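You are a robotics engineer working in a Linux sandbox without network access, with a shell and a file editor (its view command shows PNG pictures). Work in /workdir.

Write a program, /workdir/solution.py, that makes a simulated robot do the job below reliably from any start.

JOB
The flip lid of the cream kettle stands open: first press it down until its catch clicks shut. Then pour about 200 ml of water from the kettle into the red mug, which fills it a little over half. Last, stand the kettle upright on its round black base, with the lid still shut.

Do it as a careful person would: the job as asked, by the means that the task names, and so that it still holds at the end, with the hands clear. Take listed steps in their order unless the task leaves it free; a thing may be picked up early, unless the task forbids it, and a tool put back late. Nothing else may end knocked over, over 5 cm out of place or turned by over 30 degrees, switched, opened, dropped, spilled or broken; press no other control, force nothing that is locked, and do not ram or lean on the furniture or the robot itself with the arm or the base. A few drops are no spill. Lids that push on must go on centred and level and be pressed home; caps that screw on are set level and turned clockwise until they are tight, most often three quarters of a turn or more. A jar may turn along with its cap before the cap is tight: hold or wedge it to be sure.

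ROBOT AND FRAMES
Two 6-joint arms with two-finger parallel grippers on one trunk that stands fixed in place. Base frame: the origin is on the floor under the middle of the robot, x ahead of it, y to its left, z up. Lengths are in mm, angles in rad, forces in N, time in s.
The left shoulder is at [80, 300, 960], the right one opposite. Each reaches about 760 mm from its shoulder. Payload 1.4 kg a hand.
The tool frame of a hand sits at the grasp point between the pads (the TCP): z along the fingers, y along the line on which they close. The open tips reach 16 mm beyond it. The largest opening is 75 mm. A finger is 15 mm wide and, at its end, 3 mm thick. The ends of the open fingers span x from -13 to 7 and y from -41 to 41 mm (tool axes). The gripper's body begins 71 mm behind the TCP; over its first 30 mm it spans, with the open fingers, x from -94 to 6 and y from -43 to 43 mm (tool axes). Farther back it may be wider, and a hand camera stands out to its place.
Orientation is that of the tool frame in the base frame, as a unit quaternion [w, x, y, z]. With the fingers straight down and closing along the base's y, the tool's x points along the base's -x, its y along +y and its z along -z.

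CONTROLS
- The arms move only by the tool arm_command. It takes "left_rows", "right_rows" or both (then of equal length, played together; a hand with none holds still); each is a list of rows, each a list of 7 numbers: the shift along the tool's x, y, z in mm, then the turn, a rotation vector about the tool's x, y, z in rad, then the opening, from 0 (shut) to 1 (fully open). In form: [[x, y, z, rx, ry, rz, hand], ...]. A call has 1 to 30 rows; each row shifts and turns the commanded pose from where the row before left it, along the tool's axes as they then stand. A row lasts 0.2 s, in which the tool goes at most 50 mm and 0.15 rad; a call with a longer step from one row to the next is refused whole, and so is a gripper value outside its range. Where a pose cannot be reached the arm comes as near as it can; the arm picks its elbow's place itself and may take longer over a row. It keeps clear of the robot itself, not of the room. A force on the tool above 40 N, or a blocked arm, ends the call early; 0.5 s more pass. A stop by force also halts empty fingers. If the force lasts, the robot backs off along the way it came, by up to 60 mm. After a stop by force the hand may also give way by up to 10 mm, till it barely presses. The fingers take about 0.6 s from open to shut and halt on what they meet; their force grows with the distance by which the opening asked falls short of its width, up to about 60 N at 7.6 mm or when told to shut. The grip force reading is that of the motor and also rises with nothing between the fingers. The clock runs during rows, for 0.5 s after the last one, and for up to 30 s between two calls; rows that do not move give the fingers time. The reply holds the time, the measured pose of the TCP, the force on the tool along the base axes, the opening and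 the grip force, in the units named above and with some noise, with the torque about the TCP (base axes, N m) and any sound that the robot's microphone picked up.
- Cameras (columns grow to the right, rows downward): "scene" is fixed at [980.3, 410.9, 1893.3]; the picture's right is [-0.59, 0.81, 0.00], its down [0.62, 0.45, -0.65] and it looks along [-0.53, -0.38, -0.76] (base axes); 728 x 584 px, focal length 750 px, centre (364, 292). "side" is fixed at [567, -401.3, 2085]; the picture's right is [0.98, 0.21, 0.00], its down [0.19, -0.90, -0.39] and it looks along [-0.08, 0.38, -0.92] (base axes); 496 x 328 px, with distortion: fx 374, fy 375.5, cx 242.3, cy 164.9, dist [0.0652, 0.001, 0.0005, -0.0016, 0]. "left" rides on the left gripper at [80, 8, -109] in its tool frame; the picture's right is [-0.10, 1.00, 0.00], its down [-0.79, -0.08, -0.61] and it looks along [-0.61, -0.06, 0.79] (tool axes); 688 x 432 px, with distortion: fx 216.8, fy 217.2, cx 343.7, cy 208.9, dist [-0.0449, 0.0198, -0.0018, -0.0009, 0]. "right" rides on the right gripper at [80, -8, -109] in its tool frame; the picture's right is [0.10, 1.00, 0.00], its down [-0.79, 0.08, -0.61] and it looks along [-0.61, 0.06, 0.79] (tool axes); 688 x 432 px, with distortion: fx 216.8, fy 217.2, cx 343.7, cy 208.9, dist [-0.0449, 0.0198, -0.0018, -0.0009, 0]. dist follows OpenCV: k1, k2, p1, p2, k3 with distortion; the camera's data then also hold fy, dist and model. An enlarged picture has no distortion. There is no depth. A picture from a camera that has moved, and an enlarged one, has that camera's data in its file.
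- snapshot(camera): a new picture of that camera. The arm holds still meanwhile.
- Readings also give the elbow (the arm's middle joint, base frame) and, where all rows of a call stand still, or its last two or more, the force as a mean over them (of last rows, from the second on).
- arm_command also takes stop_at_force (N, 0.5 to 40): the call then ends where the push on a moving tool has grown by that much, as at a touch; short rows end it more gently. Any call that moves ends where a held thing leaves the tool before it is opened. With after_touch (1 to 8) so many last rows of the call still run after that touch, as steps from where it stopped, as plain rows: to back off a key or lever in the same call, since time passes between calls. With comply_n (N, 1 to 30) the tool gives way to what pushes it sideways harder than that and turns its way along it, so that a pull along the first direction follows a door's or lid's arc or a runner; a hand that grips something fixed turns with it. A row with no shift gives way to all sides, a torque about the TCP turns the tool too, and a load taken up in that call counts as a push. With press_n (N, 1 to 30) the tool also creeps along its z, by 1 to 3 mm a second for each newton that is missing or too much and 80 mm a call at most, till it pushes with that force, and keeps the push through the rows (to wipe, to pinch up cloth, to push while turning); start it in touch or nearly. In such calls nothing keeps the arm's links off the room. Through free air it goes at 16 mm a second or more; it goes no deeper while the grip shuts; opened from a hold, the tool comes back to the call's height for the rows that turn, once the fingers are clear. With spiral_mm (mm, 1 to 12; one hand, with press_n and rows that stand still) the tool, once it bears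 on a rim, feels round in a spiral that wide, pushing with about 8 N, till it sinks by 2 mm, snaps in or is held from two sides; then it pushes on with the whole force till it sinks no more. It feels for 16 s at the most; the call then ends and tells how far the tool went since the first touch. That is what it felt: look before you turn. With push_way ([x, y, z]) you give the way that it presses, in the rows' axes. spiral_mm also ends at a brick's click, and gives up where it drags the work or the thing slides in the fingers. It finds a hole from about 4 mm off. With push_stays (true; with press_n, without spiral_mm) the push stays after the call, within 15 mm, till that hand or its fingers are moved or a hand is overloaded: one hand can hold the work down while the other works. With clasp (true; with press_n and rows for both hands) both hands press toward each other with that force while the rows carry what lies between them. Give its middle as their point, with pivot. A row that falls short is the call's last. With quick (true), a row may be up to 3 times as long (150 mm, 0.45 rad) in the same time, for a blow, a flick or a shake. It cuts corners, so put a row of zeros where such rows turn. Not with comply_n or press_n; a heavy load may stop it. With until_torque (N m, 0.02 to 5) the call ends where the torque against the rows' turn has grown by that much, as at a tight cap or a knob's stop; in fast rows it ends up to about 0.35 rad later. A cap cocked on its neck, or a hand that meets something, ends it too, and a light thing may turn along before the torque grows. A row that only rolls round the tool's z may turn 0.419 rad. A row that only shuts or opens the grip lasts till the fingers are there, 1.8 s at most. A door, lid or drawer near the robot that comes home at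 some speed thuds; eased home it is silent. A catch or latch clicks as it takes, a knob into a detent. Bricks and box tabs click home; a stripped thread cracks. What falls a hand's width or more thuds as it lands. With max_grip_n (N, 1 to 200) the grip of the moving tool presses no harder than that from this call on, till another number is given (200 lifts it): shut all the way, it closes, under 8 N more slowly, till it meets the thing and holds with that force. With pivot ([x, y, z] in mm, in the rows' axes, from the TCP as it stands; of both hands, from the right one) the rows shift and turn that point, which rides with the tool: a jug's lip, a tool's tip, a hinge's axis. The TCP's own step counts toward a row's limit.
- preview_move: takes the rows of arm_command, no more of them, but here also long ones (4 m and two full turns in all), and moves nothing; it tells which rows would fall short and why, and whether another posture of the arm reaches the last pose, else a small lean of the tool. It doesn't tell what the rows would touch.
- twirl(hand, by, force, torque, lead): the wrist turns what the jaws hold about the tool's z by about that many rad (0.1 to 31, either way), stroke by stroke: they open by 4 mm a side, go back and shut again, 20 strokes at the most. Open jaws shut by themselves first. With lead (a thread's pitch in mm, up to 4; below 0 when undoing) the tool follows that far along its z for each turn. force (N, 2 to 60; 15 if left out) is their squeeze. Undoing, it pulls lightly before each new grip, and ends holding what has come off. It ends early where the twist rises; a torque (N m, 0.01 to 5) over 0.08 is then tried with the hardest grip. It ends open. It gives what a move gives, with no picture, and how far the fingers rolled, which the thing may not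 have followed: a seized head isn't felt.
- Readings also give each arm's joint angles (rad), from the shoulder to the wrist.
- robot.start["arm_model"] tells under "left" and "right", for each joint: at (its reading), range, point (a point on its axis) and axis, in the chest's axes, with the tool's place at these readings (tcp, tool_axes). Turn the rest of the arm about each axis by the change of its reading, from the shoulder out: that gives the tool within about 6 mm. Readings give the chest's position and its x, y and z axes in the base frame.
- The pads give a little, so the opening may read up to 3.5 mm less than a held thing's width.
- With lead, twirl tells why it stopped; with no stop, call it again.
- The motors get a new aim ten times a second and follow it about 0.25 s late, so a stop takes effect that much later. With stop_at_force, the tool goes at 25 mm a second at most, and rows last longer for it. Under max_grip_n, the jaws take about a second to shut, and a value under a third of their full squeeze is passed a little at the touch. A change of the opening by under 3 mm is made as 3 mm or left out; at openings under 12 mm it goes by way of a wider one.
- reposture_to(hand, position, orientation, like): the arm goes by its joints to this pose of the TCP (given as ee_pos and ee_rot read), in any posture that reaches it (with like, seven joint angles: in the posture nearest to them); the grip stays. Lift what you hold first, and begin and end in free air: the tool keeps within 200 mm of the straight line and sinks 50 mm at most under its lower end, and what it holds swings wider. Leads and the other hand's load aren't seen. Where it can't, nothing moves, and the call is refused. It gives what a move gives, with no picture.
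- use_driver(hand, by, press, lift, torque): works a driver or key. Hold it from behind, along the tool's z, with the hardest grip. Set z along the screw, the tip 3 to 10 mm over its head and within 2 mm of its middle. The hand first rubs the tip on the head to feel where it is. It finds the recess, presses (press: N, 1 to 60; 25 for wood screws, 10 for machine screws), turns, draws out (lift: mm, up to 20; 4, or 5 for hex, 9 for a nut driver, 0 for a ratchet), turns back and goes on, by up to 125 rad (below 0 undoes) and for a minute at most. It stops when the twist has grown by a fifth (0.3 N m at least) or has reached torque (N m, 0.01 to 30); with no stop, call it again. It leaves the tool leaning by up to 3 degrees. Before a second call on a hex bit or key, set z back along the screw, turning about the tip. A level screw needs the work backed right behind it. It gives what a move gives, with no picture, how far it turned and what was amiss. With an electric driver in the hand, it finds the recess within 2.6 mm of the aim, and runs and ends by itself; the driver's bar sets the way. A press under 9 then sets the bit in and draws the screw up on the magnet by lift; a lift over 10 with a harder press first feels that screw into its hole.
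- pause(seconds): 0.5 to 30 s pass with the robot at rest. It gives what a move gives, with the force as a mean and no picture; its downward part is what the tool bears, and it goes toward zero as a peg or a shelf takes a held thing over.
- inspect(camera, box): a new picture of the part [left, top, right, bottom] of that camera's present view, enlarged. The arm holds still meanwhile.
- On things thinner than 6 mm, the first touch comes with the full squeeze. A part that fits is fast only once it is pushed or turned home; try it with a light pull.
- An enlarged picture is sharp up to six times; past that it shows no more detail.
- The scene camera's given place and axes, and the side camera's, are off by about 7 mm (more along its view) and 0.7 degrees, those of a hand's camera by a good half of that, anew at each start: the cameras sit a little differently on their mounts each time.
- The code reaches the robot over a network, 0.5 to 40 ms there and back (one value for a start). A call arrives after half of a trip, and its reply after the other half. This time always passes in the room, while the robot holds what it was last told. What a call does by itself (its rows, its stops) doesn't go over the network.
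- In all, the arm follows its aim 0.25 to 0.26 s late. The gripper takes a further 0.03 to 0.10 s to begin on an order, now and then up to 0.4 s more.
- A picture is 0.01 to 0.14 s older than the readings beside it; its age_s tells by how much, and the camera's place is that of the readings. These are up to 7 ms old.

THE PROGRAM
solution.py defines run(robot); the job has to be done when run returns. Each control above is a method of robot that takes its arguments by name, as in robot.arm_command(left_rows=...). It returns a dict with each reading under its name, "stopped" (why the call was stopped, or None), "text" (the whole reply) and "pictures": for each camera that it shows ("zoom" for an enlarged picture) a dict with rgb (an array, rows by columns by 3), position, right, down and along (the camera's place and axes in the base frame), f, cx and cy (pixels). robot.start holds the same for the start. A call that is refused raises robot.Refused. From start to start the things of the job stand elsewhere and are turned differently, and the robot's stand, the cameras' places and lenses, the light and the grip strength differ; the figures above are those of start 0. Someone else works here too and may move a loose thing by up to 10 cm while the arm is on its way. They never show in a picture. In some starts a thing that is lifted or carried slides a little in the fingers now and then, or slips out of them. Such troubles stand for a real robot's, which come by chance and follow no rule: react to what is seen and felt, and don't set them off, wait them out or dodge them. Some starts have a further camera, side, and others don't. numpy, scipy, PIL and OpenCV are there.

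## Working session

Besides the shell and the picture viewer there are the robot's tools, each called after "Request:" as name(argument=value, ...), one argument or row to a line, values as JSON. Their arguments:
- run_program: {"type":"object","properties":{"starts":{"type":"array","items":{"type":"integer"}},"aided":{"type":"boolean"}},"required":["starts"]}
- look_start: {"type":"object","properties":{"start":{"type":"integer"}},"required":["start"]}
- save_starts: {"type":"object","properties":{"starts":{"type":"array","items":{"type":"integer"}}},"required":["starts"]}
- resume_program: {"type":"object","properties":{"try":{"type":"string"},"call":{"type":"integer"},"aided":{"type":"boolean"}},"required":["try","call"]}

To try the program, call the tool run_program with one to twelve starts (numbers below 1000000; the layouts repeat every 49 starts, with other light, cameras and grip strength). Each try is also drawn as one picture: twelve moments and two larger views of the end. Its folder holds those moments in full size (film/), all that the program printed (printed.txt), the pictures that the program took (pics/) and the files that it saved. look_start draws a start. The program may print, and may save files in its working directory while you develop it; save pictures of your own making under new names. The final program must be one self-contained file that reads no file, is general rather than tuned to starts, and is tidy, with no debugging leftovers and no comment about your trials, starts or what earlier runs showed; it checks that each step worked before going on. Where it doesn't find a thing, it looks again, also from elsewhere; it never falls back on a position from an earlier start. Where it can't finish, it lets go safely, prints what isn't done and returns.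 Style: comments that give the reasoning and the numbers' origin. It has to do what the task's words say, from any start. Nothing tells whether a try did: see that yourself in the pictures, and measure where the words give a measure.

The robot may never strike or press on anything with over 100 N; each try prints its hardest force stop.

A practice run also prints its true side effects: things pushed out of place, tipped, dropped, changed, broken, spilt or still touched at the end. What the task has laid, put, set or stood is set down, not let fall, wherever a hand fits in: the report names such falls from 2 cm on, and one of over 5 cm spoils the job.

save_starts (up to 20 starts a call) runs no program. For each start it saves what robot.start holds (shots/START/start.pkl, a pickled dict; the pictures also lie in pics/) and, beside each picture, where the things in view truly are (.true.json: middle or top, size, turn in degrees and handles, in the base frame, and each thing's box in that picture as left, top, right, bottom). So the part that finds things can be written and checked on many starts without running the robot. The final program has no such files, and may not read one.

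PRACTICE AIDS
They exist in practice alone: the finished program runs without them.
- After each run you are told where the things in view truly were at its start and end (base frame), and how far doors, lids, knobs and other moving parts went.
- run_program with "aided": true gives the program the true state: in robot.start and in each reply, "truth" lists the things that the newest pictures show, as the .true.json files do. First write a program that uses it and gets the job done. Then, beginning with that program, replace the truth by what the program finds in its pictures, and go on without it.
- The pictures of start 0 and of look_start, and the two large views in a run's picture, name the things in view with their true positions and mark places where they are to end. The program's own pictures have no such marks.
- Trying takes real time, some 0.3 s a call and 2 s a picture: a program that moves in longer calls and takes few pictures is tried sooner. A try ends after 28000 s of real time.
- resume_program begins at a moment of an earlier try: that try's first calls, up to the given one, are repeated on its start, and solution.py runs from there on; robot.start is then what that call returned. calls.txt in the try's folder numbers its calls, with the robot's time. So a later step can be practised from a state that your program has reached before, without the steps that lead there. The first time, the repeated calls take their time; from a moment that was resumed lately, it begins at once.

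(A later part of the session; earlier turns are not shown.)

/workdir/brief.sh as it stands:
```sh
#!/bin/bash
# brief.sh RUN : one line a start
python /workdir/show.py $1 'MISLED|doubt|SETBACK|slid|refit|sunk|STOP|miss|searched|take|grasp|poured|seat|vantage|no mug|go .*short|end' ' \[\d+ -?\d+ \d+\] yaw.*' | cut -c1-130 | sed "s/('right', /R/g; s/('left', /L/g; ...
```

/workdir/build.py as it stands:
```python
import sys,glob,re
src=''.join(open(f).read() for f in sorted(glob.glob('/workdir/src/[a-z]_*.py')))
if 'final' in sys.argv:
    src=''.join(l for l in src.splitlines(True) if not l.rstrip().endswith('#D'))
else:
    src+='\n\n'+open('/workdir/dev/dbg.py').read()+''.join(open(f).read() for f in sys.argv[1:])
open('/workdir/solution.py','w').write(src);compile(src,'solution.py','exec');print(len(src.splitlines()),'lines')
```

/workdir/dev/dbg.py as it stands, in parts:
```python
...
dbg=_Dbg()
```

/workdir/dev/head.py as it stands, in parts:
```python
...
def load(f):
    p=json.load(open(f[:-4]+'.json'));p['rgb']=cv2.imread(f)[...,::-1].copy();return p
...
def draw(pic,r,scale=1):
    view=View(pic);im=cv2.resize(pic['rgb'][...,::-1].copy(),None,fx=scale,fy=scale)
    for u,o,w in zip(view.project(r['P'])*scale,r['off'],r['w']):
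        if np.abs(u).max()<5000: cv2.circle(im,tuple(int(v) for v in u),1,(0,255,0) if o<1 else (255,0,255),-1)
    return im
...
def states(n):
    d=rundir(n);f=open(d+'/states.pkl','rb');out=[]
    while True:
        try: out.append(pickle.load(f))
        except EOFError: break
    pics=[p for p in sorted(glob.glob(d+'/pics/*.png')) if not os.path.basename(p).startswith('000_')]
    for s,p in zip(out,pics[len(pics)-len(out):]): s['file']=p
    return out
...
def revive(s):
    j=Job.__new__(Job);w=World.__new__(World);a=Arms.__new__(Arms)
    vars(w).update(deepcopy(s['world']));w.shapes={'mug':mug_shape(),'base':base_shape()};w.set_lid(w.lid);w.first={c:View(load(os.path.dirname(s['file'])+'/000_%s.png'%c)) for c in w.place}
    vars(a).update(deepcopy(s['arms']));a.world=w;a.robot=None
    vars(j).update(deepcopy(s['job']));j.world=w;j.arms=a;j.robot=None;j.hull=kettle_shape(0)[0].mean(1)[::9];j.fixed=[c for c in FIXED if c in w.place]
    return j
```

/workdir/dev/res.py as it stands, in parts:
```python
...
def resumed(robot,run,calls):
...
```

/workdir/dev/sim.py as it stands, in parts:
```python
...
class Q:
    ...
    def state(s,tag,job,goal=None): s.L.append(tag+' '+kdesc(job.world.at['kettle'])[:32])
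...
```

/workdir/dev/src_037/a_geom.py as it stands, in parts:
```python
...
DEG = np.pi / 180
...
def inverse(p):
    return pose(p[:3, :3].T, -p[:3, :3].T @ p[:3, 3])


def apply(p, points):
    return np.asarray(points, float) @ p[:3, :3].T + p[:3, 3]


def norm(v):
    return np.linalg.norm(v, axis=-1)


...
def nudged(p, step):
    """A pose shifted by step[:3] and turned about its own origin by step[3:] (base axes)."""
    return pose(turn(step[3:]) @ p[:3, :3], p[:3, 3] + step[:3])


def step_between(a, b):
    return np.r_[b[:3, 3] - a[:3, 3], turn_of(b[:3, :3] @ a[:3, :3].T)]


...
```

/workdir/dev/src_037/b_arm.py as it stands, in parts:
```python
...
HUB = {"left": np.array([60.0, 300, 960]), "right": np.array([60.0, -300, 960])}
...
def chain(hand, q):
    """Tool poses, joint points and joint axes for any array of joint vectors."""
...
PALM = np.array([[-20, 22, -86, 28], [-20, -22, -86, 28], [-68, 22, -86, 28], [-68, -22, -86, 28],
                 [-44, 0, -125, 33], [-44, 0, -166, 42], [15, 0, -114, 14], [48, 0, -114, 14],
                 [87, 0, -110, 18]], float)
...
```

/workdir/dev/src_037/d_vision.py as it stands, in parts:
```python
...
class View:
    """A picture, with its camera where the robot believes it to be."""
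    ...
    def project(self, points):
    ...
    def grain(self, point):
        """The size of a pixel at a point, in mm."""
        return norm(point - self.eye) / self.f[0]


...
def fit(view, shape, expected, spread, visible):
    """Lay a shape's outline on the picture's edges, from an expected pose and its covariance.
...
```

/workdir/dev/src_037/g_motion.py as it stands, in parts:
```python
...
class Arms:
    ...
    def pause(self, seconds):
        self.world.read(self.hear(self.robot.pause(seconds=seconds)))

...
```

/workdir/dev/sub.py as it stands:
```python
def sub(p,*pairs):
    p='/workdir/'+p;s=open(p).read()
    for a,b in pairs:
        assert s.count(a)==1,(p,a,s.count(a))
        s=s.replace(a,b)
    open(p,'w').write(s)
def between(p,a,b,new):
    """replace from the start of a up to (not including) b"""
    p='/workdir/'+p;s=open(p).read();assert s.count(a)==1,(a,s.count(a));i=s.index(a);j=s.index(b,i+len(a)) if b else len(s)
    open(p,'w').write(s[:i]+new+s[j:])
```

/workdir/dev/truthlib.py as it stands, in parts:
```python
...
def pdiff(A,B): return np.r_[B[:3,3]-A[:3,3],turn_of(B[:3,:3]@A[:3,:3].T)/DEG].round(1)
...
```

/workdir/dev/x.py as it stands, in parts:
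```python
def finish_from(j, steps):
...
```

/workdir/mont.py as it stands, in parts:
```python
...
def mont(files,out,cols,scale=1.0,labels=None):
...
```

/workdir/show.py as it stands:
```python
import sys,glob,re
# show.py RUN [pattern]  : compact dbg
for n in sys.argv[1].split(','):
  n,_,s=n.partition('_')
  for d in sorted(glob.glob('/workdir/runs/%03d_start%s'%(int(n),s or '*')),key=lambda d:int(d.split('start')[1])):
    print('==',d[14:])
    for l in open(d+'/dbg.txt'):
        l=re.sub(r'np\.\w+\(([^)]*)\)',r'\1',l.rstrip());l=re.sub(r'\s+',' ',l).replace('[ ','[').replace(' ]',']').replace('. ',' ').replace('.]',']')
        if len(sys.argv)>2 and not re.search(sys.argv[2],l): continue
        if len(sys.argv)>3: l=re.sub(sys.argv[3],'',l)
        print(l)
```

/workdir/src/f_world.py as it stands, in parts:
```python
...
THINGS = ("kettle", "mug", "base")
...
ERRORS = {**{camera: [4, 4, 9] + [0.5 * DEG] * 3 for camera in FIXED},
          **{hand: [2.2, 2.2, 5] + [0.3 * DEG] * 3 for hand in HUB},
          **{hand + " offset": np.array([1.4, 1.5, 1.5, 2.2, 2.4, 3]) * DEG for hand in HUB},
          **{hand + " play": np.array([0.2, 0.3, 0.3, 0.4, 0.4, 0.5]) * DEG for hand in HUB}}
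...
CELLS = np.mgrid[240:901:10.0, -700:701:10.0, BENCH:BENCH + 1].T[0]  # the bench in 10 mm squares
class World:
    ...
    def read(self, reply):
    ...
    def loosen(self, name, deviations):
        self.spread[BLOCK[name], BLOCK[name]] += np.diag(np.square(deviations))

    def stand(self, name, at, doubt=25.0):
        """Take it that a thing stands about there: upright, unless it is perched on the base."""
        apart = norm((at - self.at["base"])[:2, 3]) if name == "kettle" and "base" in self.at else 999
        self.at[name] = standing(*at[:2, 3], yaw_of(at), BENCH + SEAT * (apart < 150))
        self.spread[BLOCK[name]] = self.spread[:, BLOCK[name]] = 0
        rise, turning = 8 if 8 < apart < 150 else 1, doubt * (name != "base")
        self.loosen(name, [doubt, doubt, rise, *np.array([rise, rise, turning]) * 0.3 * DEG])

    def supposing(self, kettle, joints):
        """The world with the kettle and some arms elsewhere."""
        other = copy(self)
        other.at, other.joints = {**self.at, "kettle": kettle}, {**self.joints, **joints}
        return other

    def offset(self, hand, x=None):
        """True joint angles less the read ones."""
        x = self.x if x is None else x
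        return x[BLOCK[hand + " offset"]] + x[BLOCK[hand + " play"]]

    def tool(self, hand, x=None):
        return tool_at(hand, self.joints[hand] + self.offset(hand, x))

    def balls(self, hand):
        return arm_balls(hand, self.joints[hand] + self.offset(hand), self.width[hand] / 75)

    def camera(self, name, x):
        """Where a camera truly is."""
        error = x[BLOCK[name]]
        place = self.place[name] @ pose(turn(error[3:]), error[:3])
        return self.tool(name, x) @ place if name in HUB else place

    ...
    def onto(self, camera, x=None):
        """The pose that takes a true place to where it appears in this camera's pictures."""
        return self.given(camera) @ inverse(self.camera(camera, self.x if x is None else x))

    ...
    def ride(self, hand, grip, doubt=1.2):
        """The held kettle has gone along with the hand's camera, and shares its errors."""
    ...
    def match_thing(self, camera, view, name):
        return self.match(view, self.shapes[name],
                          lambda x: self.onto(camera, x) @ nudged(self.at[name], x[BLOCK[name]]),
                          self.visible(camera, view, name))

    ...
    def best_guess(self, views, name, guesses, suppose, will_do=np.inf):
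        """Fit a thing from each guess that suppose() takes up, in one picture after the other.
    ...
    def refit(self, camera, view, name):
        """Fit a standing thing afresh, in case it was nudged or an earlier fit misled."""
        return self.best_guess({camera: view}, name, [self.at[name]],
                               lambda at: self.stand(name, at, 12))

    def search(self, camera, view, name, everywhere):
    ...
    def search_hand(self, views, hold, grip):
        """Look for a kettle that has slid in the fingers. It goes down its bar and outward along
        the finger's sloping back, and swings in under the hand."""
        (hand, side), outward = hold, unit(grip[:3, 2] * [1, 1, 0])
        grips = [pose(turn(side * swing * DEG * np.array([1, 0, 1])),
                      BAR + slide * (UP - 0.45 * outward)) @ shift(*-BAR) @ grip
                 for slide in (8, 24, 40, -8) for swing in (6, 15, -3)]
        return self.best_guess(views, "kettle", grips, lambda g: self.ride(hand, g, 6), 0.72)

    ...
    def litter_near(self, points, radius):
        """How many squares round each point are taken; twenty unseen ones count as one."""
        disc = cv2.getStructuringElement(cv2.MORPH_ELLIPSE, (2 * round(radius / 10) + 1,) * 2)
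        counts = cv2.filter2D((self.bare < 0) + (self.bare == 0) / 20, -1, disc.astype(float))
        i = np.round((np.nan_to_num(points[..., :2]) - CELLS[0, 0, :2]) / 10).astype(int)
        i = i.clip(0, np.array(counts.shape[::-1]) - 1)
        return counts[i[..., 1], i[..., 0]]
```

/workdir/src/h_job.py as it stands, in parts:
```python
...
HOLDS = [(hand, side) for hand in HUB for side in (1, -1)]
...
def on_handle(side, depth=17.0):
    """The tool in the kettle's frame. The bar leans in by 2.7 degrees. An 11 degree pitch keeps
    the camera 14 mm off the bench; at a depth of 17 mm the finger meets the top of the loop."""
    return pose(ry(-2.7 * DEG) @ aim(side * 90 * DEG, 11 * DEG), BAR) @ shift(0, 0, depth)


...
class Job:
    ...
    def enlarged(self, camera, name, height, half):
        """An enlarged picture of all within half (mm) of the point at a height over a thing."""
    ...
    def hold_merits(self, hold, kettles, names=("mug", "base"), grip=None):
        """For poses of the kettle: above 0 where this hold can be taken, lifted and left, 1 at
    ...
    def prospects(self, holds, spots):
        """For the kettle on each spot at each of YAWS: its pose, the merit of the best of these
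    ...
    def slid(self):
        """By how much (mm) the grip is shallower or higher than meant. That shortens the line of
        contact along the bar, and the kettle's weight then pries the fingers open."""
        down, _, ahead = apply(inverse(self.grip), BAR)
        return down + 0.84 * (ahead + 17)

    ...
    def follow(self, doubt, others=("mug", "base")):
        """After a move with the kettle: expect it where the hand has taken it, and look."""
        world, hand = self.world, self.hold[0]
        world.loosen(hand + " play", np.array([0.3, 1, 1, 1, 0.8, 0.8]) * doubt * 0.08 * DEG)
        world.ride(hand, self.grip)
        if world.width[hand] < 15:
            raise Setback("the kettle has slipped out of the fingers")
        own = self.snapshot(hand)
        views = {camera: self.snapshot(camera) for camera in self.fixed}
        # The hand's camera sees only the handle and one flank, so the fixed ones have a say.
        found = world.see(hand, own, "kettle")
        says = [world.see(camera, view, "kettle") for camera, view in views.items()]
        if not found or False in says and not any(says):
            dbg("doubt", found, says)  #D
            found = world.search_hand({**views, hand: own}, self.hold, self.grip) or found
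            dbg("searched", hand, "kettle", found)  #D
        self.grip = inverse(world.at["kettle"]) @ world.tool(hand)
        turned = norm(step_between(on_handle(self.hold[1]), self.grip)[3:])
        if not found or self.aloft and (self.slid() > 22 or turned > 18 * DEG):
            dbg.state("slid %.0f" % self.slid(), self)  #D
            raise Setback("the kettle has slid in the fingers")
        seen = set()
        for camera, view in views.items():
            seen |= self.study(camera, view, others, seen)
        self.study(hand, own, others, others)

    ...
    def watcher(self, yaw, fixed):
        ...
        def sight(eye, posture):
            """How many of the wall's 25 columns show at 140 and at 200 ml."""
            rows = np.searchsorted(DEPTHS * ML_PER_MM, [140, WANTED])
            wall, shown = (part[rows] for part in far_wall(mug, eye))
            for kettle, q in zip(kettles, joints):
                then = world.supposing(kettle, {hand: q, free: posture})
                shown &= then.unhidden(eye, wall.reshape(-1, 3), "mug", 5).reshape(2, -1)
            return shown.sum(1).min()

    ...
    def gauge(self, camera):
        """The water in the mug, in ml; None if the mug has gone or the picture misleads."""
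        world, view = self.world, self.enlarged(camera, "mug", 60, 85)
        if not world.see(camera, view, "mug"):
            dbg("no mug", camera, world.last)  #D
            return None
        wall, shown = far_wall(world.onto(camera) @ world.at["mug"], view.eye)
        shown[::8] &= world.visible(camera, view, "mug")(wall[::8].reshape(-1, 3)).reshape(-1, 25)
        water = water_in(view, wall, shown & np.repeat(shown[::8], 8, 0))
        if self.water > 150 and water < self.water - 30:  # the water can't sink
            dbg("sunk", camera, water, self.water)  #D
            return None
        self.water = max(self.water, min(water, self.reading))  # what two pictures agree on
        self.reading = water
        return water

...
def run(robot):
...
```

```bash
cd /workdir && cat dev/res.py dev/x.py; cat > t.py <<'E'
exec(open('/workdir/dev/sub.py').read())
sub('src/f_world.py',
("""                 for slide in (8, 24, 40, -8) for swing in (6, 15, -3)]
""","""                 for swing in (6, 15, -3, 26, 37) for slide in (8, 24, 40, -8)]
"""),
("""        \"\"\"Fit a standing thing afresh, in case it was nudged or an earlier fit misled.\"\"\"
        return self.best_guess({camera: view}, name, [self.at[name]],
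                               lambda at: self.stand(name, at, 12))
""","""        \"\"\"Fit a standing thing afresh, in case it was nudged or an earlier fit misled about it
        or about the arm that carries the camera.\"\"\"
        def doubt(at):
            self.stand(name, at, 12)
            if camera in HUB:
                self.loosen(camera + " offset", ERRORS[camera + " offset"] / 2)

        return self.best_guess({camera: view}, name, [self.at[name]], doubt)
"""))
sub('src/h_job.py',
("""        world, view = self.world, self.enlarged(camera, "mug", 60, 85)
""","""        # The fit is made on a copy: dozens of like pictures would make the filter sure of their error.
        world, view = self.world.supposing(), self.enlarged(camera, "mug", 60, 85)
"""),
("world.supposing(kettle, {hand: q, free: posture})","world.supposing({hand: q, free: posture}, kettle=kettle)"))
sub('src/f_world.py',
("""    def supposing(self, kettle, joints):
        \"\"\"The world with the kettle and some arms elsewhere.\"\"\"
        other = copy(self)
        other.at, other.joints = {**self.at, "kettle": kettle}, {**self.joints, **joints}
""","""    def supposing(self, joints=(), **poses):
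        \"\"\"A copy of the world, with some arms and things elsewhere.\"\"\"
        other = copy(self)
        other.at, other.joints = dict(self.at, **poses), dict(self.joints, **dict(joints))
"""))
E
python t.py; grep -n supposing dev/*.py | cut -c1-160; cat > t.py <<'E'
exec(open('dev/head.py').read())
np.set_printoptions(suppress=True,linewidth=200)
S=states('40_76');ss=S[34:37]
j=revive(ss[0]);w=j.world;hand,side=j.hold;V={s['camera']:View(load(s['file'])) for s in ss[1:]+ss[:1]}
t=time.time();print(w.search_hand(V,j.hold,j.grip),time.time()-t)
j.grip=g=inverse(w.at['kettle'])@w.tool(hand);print(pdiff(on_handle(side),j.grip),j.slid())
spots = CELLS[::3, ::3].reshape(-1, 3)[:, :2]
spots = spots[(w.litter_near(spots, 80) < 1.9) & (np.abs(spots[:, 1]) < 220)& (spots[:, 0] > j.edge + 35) & (spots[:, 0] < 680)]
kettles,then,later=j.prospects(HOLDS,spots)
for back in (0,.25,.5,.75,1):
    st=step_between(g,on_handle(side));gg=nudged(g,st*[0,0,0,back,back,back])
    own=j.hold_merits(j.hold,kettles,grip=gg)
    print(back,own.max().round(2),(own>0.05).sum(),'camera z',(apply(gg,PALM[-1,:3])[2]-18).round(),'wrist',(apply(gg,PALM[5,:3])[2]-42).round())
E
python t.py
```

```text
import copy as _copy
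def resumed(robot,run,calls):
    import glob
    n,_,s=run.partition('_');d=glob.glob('/workdir/runs/%03d_start%s'%(int(n),s or '*'))[0];f=open(d+'/states.pkl','rb')
    while True:
        s=pickle.load(f)
        if s['calls']==calls: break
    robot=dbg.wrap(robot);dbg.calls=calls;dbg.truth=s['truth']
    robot.start=pickle.load(open('/workdir/shots/%s/start.pkl'%d.split('start')[1],'rb'))
    j=Job(robot);vars(j.world).update(s['world']);j.world.set_lid(j.world.lid);vars(j.arms).update(s['arms']);vars(j).update(s['job']);dbg.job=j
    return j
def finish_from(j, steps):
    for _ in range(8):
        try:
            while steps:
                steps[0]()
                steps.pop(0)
            return print("Done")
        except (Setback, j.robot.Refused) as reason:
            print("Trouble", reason); dbg("SETBACK", reason)
        try:
            j.recover()
        except (Setback, j.robot.Refused) as reason:
            print("Trouble clear", reason); dbg("SETBACK clear", reason)
def run(robot):
    j=resumed(robot,'32_8',242)
    j.world.read(robot.pause(seconds=0.5))
    j.follow(5)
    finish_from(j,[j.put_on_base,j.finish])
True 13.966474771499634
[ -5.1 -12.4  45.2  38.7   7.   31.9] 27.473509164376296
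0 0.25 5 camera z -4.0 wrist 62.0
0.25 1.0 395 camera z 7.0 wrist 89.0
0.5 1.0 726 camera z 21.0 wrist 119.0
0.75 1.0 771 camera z 39.0 wrist 147.0
1 1.0 766 camera z 60.0 wrist 175.0
```

```bash
cd /workdir && cat > t.py <<'E'
exec(open('/workdir/dev/sub.py').read())
sub('src/h_job.py',
("""        turned = norm(step_between(on_handle(self.hold[1]), self.grip)[3:])
        if not found or self.aloft and (self.slid() > 22 or turned > 18 * DEG):
            dbg.state("slid %.0f" % self.slid(), self)  #D
""","""        swing = step_between(on_handle(self.hold[1]), self.grip)[3:]
        if not found or self.aloft and (self.slid() > 22 or norm(swing) > 18 * DEG):
            dbg.state("slid %.0f" % self.slid(), self)  #D
            # Making up for over 20 degrees of sideways swing would bring the hand down on the
            # bench. The rest is left to the kettle, which rights itself as it lands.
            rest = swing[0] - swing[0].clip(-20 * DEG, 20 * DEG)
            self.grip = nudged(self.grip, np.array([0, 0, 0, -rest, 0, 0]))
            world.ride(hand, self.grip)
"""))
s=open('dev/x.py').read()
i=s.index('def run(robot)')
open('dev/x.py','w').write(s[:i]+'''def run(robot):
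    j=resumed(robot,'40_76',89)
    j.world.read(robot.pause(seconds=0.5))
    first=[lambda:j.follow(10)]
    finish_from(j,[lambda:first and first.pop()(),j.pour,j.put_on_base,j.finish])
''')
E
python t.py; python build.py dev/res.py dev/x.py; sed -n 84,92p runs/040_start76/calls.txt | cut -c1-100
```

```text
1840 lines
84 115.8 s pause
85 115.8 s snapshot
86 116.0 s snapshot
87 122.8 s arm_command
88 123.8 s pause
89 124.8 s pause
90 124.8 s snapshot
91 124.9 s snapshot
92 124.9 s snapshot
```

Request:
save_starts(
  starts=[76],
)

```text
shots/76: start.pkl, pics/000_scene.true.json, pics/000_right.true.json, pics/000_left.true.json, pics/000_side.true.json
```

Request:
resume_program(
  try="040_start76",
  call=88,
)

```text
start 76: the program ran to its end; ended at 359 s after 249 calls; force stops 0; side effects: none; picture: runs/042_start76/film.png
truly, at the start (base frame, mm): kettle lid middle [581.0, -99.0, 1186.0], turned to 81.8 degrees (shut 0.0, open 82.0); kettle middle [559.0, -103.0, 1028.0], turned 8.0 degrees; mug middle [606.0, -272.0, 977.0], turned 99.0 degrees; kettle base middle [556.0, 198.0, 941.0], turned 107.0 degrees; battery pack middle [542.0, 594.0, 966.0], turned 138.0 degrees; cordless drill pack right latch middle [575.0, 571.0, 1000.0], turned to -0.0 degrees (shut 0.0, open 8.0); bench sponge middle [650.0, -450.0, 945.0]; assembly bench fourth drawer middle [556.0, -400.0, 762.0], slid to 0.0 (shut 0.0, open 379.0)
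truly, at the end (base frame, mm): kettle lid middle [560.0, 193.0, 1145.0], turned to -0.0 degrees (shut 0.0, open 82.0); kettle middle [570.0, 167.0, 1044.0], turned -67.0 degrees; mug middle [606.0, -272.0, 977.0], turned 99.0 degrees; kettle base middle [556.0, 198.0, 941.0], turned 107.0 degrees; kettle switch middle [491.0, 108.0, 968.0], turned to 0.0 degrees (shut 0.0, open 14.0)
truly, parts that move: kettle lid turns from 0 (shut) to 82 (open) degrees: 81.8 at the start, -0 to 81.8 on the way, -0 at the end; cordless drill pack right latch turns from 0 (shut) to 8 (open) degrees: -0 at the start, -0 to -0 on the way, -0 at the end; assembly bench fourth drawer slides from 0 (shut) to 379 (open) mm: 0 at the start, 0 to 0 on the way, 0 at the end; kettle switch turns from 0 (shut) to 14 (open) degrees: 0 at the start, 0 to 0 on the way, 0 at the end; drilling jig clamp turns from 0 (shut) to 90 (open) degrees: -0 at the start, -0 to -0 on the way, -0 at the end; fuse tester test button slides from 0 (shut) to 5 (open) mm: -0 at the start, -0 to -0 on the way, -0 at the end; flange jig front bolt turns from 0 (shut) to 720 (open) degrees: 0 at the start, 0 to 0 on the way, 0 at the end; assembly bench third drawer slides from 0 (shut) to 379 (open) mm: 0 at the start, 0 to 0 on the way, 0 at the end
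Trouble the kettle has slid in the fingers
Done
```

```bash
cd /workdir && cut -c1-200 runs/042_start76/dbg.txt | grep -v "pour [0-9][0-9]\.[0-9] \["; ./brief.sh 40 | cut -c1-700 | grep -v "start7[26]"
```

```text
93 126s doubt False [False, False]
93 126s searched right kettle True
93 126s slid 28 [ 421. -426. 1067.] yaw 167.7 tilt 62.2 side 11.6 grip [ -4.8 -12.6  45.2  38.7   7.1  31.8]
93 126s SETBACK the kettle has slid in the fingers
94 141s set down 46 [1.] [0.8]
96 150s    dq [-0.1 -0.3 -0.2  0.5  0.9 -1.6] model [ 0.   4.2  3.6 14.7  2.4 -7.9] q [  9.  14. 128. -61.  31.  11.]
100 151s doubt False [False, False]
100 151s searched right kettle True
100 151s carried [571. -20. 931.] yaw -112.4 tilt 0.2 side -2.4 off [ 61.3  -9.8   1.4   0.    2.4 -32.4] grip [ -5.6 -10.9  94.1  28.9  14.   62.4]
106 175s   miss right kettle [137.     0.59  51.56]
106 175s refit True
106 175s let go [582. -17. 930.] yaw -111.0 tilt 0.0 side 0.0
110 180s take ('right', 1) now 1.00 False
114 186s approach ['kettle', 'mug'] [573. -20. 930.] yaw -111.5 tilt -0.0 side 0.2
129 197s grasp w 20.0 slid -3 [572. -20. 930.] yaw -111.5 tilt -0.1 side -0.0 grip [-0.5  5.9  1.1  0.4 -0.8  0.2]
130 197s pour 0.159 218.0
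132 205s    dq [0.2 4.9 2.2 8.7 2.  1.6] model [0.  3.7 3.1 6.8 2.7 1.5] q [  7.  16.  75.  16. -69. -56.]
136 206s carried [ 455. -418. 1077.] yaw -142.9 tilt 65.8 side -0.9 off [ 3.8  3.4 -8.7  0.2  1.2 -0.9] grip [-0.2  5.3  0.8  0.8 -0.9  0.2]
136 206s pour 0.139 -142.00000000000003
136 206s vantage 74 18
272 286s poured left 197 195 [ 459. -415. 1057.] yaw -142.5 tilt 65.2 side 0.5 grip [-0.1  6.   0.7  1.1 -1.2  0.4]
275 292s seat [ 107.7  617.5 -110.8]
275 292s base {('left', 1): np.float64(1.0), ('left', -1): np.float64(1.0), ('right', 1): np.float64(0.43), ('right', -1): np.float64(0.39)}
275 292s set down 47 [1.] [0.8]
277 301s    dq [-0.1 -0.1 -0.   1.6  0.1  1.2] model [ 0.   3.8  3.5 14.4 -0.4 -7.1] q [ 30.   9. 120. -21. -36.   6.]
281 302s carried [511. -13. 928.] yaw -95.7 tilt -0.2 side -0.4 off [ 0.9 -2.9 -1.6  0.3  0.4 -0.7] grip [-1.1  6.   2.4  0.9 -1.5  0.4]
287 308s let go [512. -13. 928.] yaw -95.2 tilt -0.1 side 0.4
288 308s take ('left', 1) now 1.00 False
293 319s approach ['kettle', 'mug'] [513. -13. 928.] yaw -95.2 tilt -0.1 side 0.4
308 329s grasp w 20.2 slid -3 [511. -15. 929.] yaw -95.0 tilt -0.1 side 0.1 grip [-2.   4.8  0.2  0.3 -0.9  0.2]
309 329s seat [ 55.9 217.1  16.5]
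309 329s base {('left', 1): np.float64(1.0), ('left', -1): np.float64(1.0), ('right', 1): np.float64(0.43), ('right', -1): np.float64(0.39)}
311 337s    dq [-0.3 -0.5 -0.2 -2.4  1.5  2. ] model [ 0.   3.5  2.3  3.2 -3.1 -6.9] q [-32.  38.  71.  -2.  54. -16.]
315 338s doubt False [True, True]
315 338s searched left kettle True
315 338s carried [570. 204. 940.] yaw -67.1 tilt -0.5 side -1.4 off [ 2.7  1.3 -5.7 -0.1  1.4 -2.1] grip [-2.3  2.3 16.3  3.2 -1.3  2.4]
315 338s seat [-2.8 -1.3  5.7]
317 338s seated? [-3.8 -3.1  2.8] lean 0.9 True
322 345s hop [567. 198. 945.] yaw -67.0 tilt -0.5 side -0.2 off [ 2.7  0.2 -1.   0.4  0.3 -0. ] grip [-2.6  2.5 17.5  3.9 -1.3  2.6]
322 345s seat [0.4 2.5 1. ]
324 345s seated? [-0.9  1.9  0.1] lean 0.3 True
331 352s let go [566. 198. 946.] yaw -66.3 tilt -0.5 side -0.1
334 357s end [0.1 2.7 0. ] [566. 198. 946.] yaw -66.4 tilt -0.5 side -0.1
336 357s seated? [-1.1  2.4  0. ] lean 0.4 False
337 357s lid edges 50 2
== 040_start77|miss scene base [104 0.02 0]|refit False|searched scene base False|miss side mug [85 0.33 0.27]|refit False|take R1) x R15, -35)|take R1) 1.00 False|w 20.4 slid -5|vantage 56 18|poured left 199 195|seat [89.6 616.7 -107.1]|seat [3.3 -1.1 -6.3]|seated? [6.2 0 -6.6] lean 0.7 True|seat [1.5 -2.9 -4.5]|seated? [2 -2.7 -5.1] lean 0.6 True|seat [-0.3 -1.6 -4.3]|seated? [-0.6 -1.2 -4.8] lean 0.7 True|seat [-0.9 -1.1 -4.4]|seated? [-1.1 -0.5 -4.9] lean 0.7 True|seat [-1.7 -1.7 -4.3]|seated? [-2.1 -0.7 -4.6] lean 1.1 True|miss scene kettle [417 0.45 0.52]|refit False|searched scene kettle False|miss scene base [51 0.02 0]|refit False|searched scene base False|end [-2.9 -1.4 -2.2]|miss 
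== 040_start78|take R1) -1.11 R-15, 45)|take R1) 0.95 False|w 20.2 slid -5|poured scene 207 207|seat [278.6 568.3 -117.1]|take L1) 1.00 False|w 20.2 slid -2|seat [160.8 131.9 16.1]|seat [4.9 2.2 2.6]|seated? [4.8 2.1 1.4] lean 1.2 True|seat [-1.1 1.7 3]|seated? [-0.8 1.5 2.1] lean 0.6 True|end [-2.1 1.2 1.6]|seated? [-1.6 1.3 1.8] lean 0.2 False
== 040_start79|take R1) x R70, -95)|take R1) 1.00 False|w 20.2 slid -3|poured side 197 196|seat [382.2 595.7 -114]|take L1) 1.00 False|w 20.2 slid -4|seat [156.6 113.3 16.7]|seat [1 -3.1 2.6]|seated? [1.3 -3.3 1.5] lean 0.6 True|end [0.6 -3.9 2.4]|seated? [1.1 -3.9 1.7] lean 0.7 False
== 040_start80|take R1) x L0, -100)|take R1) -0.06|take R1) -0.07 L-95, 40)|take L-1) 1.00 False|w 20.3 slid -3|take R1) 0.93 False|w 20.3 slid -9|vantage 166 18|poured left 200 200|seat [428.8 554.5 -116.6]|take L1) 1.00 False|go right spread 0.3 short 0 [[30.0, 40.0], [239.0, 107.0]]|w 20.4 slid -3|seat [203.8 106.2 16.2]|seat [-1 -1.6 -1.5]|seated? [-1.1 -2.1 -1.9] lean 0.7 True|end [-0.8 -2.8 -1.1]|seated? [-1.5 -2.6 -1.5] lean 1.2 False
== 040_start81|take R1) x L-60, 65)|take R1) 1.00 False|w 20.2 slid -4|poured scene 198 198|seat [231.8 628.1 -117.4]|take L1) 0.88 False|go right spread 0.3 short 0 [[30.0, 42.0], [267.0, 106.0]]|w 20.2 slid -4|seat [91.4 227.4 16.2]|seat [2.8 -1.6 1.4]|seated? [4.1 -2.2 1.8] lean 0.3 True|seat [-0.6 0.4 1.8]|seated? [0.2 -0 1.8] lean 0.3 True|end [-0.1 0.1 2.3]|seated? [-0.4 0.1 2.1] lean 0.2 False
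== 040_start82|miss scene mug [80 0.48 0.88]|refit False|searched scene mug True [457 -273]|take R1) 1.00 False|w 20.1 slid -2|poured scene 196 193|seat [208.2 610.2 -118]|seat [-0.3 -0.8 -3]|seated? [-0.5 0 -4.6] lean 1.1 True|seat [-4.5 -3 -3.1]|seated? [-4.6 -2.6 -4.5] lean 0.5 True|seat [-0.9 -3.7 -2.5]|seated? [-1.1 -3.7 -4.2] lean 0.7 True|end [-1.8 -4.2 -2.3]|seated? [-1 -3.2 -2.9] lean 0.3 False
== 040_start83|take R1) 1.00 False|w 20.3 slid -4|poured scene 194 194|seat [141 694 -113]|take L1) 1.00 False|miss left kettle [197 0.8 50.59]|refit True|w 20.6 slid -3|seat [34.1 333.5 15.8]|seat [-2.5 14.4 -2]|seated? [-2.5 13.9 -3.9] lean 1.1 True|seat [-3.8 -4.3 2.7]|seated? [-3.6 -3.3 1.7] lean 0.5 True|seat [-3.1 -4.3 2.9]|seated? [-2.9 -4 1.8] lean 0.5 True|seat [-0.7 -4.4 2.9]|seated? [-0.8 -4.2 1.7] lean 0.6 True|end [-0.5 -4.1 2.4]|seated? [-0.9 -4.6 1.6] lean 0.6 False
== 040_start84|take R1) 1.00 False|w 20.4 slid -3|poured scene 205 205|seat [223.3 652.1 -117.1]|seat [-0.8 -4.4 4.3]|seated? [-1.6 -3.9 3.7] lean 0.6 True|end [-1.5 -4.4 3.1]|seated? [-1.5 -4.6 3.3] lean 0.5 False
== 040_start85|take R1) x R20, 45)|take R1) x R-15, 30)|take R1) 0.48 False|w 20.2 slid -3|poured scene 195 193|seat [237 579.9 -116.8]|seat [2.1 -6.7 2.8]|seated? [1.8 -5.6 2] lean 0.5 True|seat [1.1 -4.1 2.7]|seated? [0.9 -3.3 1.9] lean 0.7 True|end [0.7 -4 2.6]|seated? [0.4 -3.1 1.7] lean 0.5 False
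== 040_start86|take R1) x|take R-1) 0.93 False|w 20.4 slid -4|take R1) x L-80, 75)|take R1) 1.00 False|w 20.2 slid -5|poured scene 201 201|seat [152.5 616.9 -113.3]|seat [2.1 -1.6 -4.4]|seated? [3 -2.5 -4.8] lean 1.5 True|seat [-3.3 -7.1 -4.6]|seated? [-2.8 -7.4 -5.1] lean 1.9 True|seat [-0.1 -2.2 -5.2]|seated? [0.6 -2.6 -5.3] lean 1.8 True|seat [0.4 -1.3 -4.8]|seated? [1.1 -1.6 -5] lean 1.5 True|seat [-1.1 -1.1 -5.5]|seated? [-0.6 -1.6 -5.6] lean 2.2 True|end [-1.2 -2.4 -2.7]|seated? [0.4 -2.4 -2.5] lean 0.6 False
```

```bash
cd /workdir && ls runs/042_start76/pics | head -20; cat > t.py <<'E'
exec(open('/workdir/dev/head.py').read())
S=states('42_76')
for s in S[:9]: print(s['calls'],s['camera'],s['file'])
mont([s['file'] for s in S[3:8]],'v/a.png',3,0.8)
E
python t.py; cut -c1-150 runs/040_start77/dbg.txt | tail -32
```

```text
108_right.json
108_right.png
109_scene.json
109_scene.png
110_side.json
110_side.png
117_right.json
117_right.png
118_scene.json
118_scene.png
119_side.json
119_side.png
124_scene.json
124_scene.png
126_right.json
126_right.png
129_scene.json
129_scene.png
130_scene.json
130_scene.png
90 right /workdir/runs/042_start76/pics/108_right.png
91 scene /workdir/runs/042_start76/pics/109_scene.png
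92 side /workdir/runs/042_start76/pics/110_side.png
97 right /workdir/runs/042_start76/pics/117_right.png
98 scene /workdir/runs/042_start76/pics/118_scene.png
99 side /workdir/runs/042_start76/pics/119_side.png
103 scene /workdir/runs/042_start76/pics/124_scene.png
105 right /workdir/runs/042_start76/pics/126_right.png
108 scene /workdir/runs/042_start76/pics/129_scene.png
218 180s carried [532. 190. 952.] yaw -75.6 tilt -0.3 side -0.7 off [-3.2  0.7  6.3  0.1  0.8 -0.6] grip [-1.2  4.5 -2.7 -0.2 -1.1  1.1]
218 180s seat [ 3.3 -1.1 -6.3]
220 180s seated? [ 6.2  0.  -6.6] lean 0.7 True
225 187s hop [537. 192. 950.] yaw -75.3 tilt -0.6 side -0.3 off [-5.7  2.7  4.5  0.5  0.5  0.1] grip [-1.   4.4 -1.5  0.1 -1.1  1.2]
225 187s seat [ 1.5 -2.9 -4.5]
227 187s seated? [ 2.  -2.7 -5.1] lean 0.6 True
232 194s hop [539. 190. 950.] yaw -75.1 tilt -0.8 side -0.0 off [-5.5  3.3  4.3  0.8  0.2  0.1] grip [-0.7  4.8 -2.3  0.  -1.1  1.2]
232 194s seat [-0.3 -1.6 -4.3]
234 194s seated? [-0.6 -1.2 -4.8] lean 0.7 True
239 201s hop [540. 189. 950.] yaw -75.0 tilt -0.9 side -0.0 off [-4.4  3.6  4.4  0.8  0.2  0. ] grip [-0.5  4.7 -2.8 -0.1 -1.4  1.1]
239 201s seat [-0.9 -1.1 -4.4]
241 201s seated? [-1.1 -0.5 -4.9] lean 0.7 True
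246 208s hop [541. 190. 950.] yaw -74.8 tilt -1.4 side 0.3 off [-2.9  4.5  4.3  1.4  0.1  0.1] grip [-0.1  5.1 -2.  -0.  -1.7  1. ]
246 208s seat [-1.7 -1.7 -4.3]
248 208s seated? [-2.1 -0.7 -4.6] lean 1.1 True
255 214s let go [542. 189. 948.] yaw -75.1 tilt -0.5 side 0.3
258 221s   miss scene kettle [417.     0.45   0.52]
258 221s refit False
258 221s searched scene kettle False 
258 221s   miss scene base [51.    0.02  0.  ]
258 221s refit False
258 221s searched scene base False 
259 221s end [-2.9 -1.4 -2.2] [542. 189. 948.] yaw -74.9 tilt -0.6 side 0.3
260 221s   miss scene kettle [419.     0.42   2.75]
260 221s refit False
260 221s   miss scene base [52.    0.02  0.  ]
260 221s refit False
261 221s seated? [-2.6 -1.  -2.5] lean 0.7 False
262 221s   miss scene kettle [415.     0.46   0.35]
262 221s refit False
262 221s searched scene kettle False 
262 221s lid edges 50 2
```

View /workdir/v/a.png

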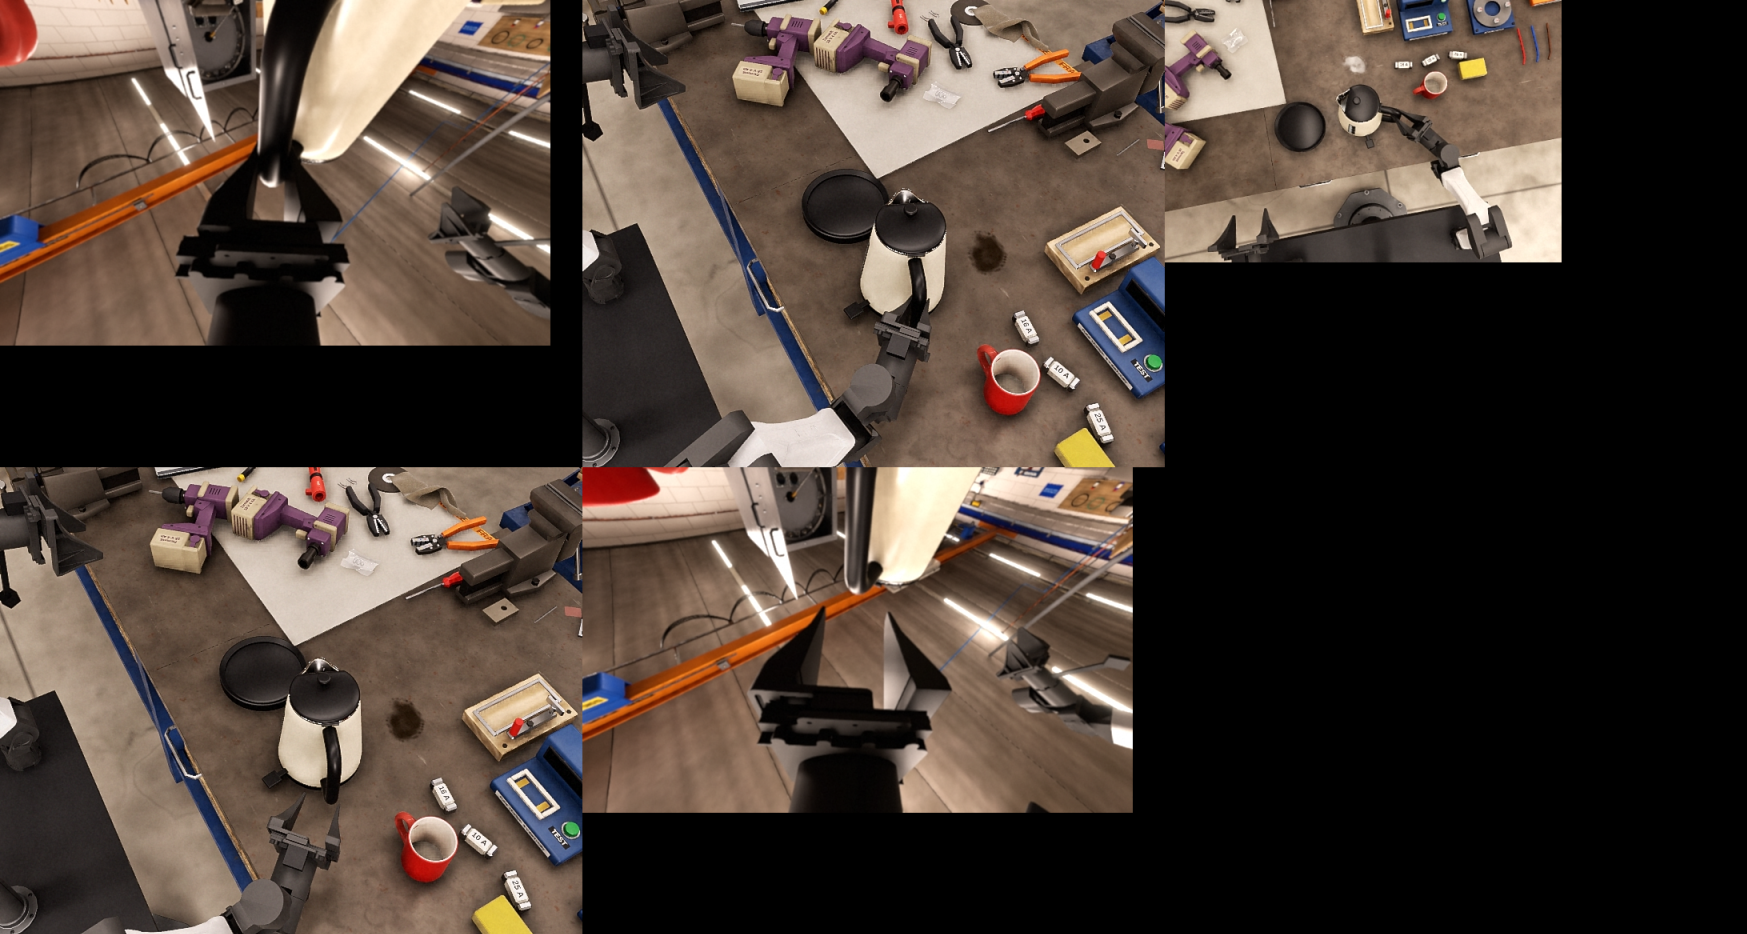

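```bash
cd /workdir && cat > t.py <<'E'
exec(open('/workdir/dev/head.py').read())
S=states('40_77')
ims=[]
for s in S:
    if s['calls'] in (2,257,259) and s['camera']=='scene':
        j=revive(s);p=load(s['file']);v=View(p);im=None
        for n in THINGS:
            r=j.world.match_thing('scene',v,n);print(s['calls'],n,r[0].sum(),r[1])
            if r[0].sum()>5:
                im=draw(p,fit.last);p={**p,'rgb':im[...,::-1]}
        ims.append(im)
mont(ims,'v/a.png',3,0.9)
E
python t.py
```

```text
2 kettle 274 0.7700729927007299
2 mug 98 0.8673469387755102
2 base 106 0.009433962264150943
257 kettle 417 0.45323741007194246
257 mug 98 0.8775510204081632
257 base 51 0.0196078431372549
259 kettle 419 0.4152744630071599
259 mug 0 0.0
259 base 52 0.019230769230769232
```

View /workdir/v/a.png

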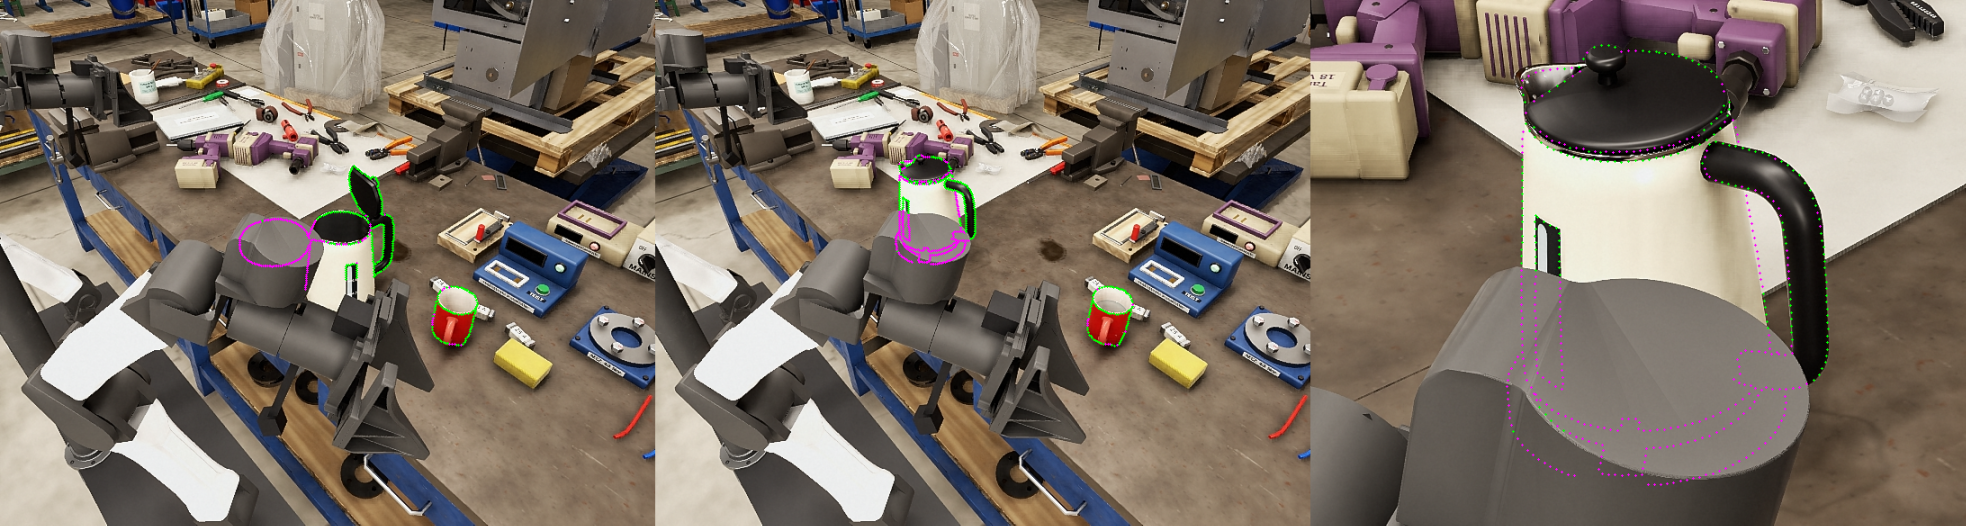

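```bash
cd /workdir && cat > t.py <<'E'
exec(open('/workdir/dev/head.py').read())
ims=[]
for run,c in (('40_77',257),('40_72',2),('40_76',90)):
  for s in states(run):
    if s['calls']==c and s['camera']=='scene':
        j=revive(s);p=load(s['file']);v=View(p);im=p['rgb'][...,::-1].copy();w=j.world;on=w.onto('scene')
        for hand in HUB:
            C,R=w.balls(hand);t,pts,ax=chain(hand,w.joints[hand]+w.offset(hand))
            for cc,r in zip(C,R):
                cc=apply(on,cc);u=v.project(cc);cv2.circle(im,tuple(int(x) for x in u),int(r/v.grain(cc)),(0,255,0),1)
            for h in (40,60,80):
                ring=pts[4]+h*ax[4]+30*(np.outer(np.cos(np.arange(40)/40*6.283),ax[5])+np.outer(np.sin(np.arange(40)/40*6.283),np.cross(ax[4],ax[5])))
                for u in v.project(apply(on,ring)): cv2.circle(im,tuple(int(x) for x in u),1,(0,0,255) if h!=60 else (255,255,0),-1)
        ims.append(im)
mont(ims,'v/a.png',3,0.9)
E
python t.py
```

```text
(no output)
```

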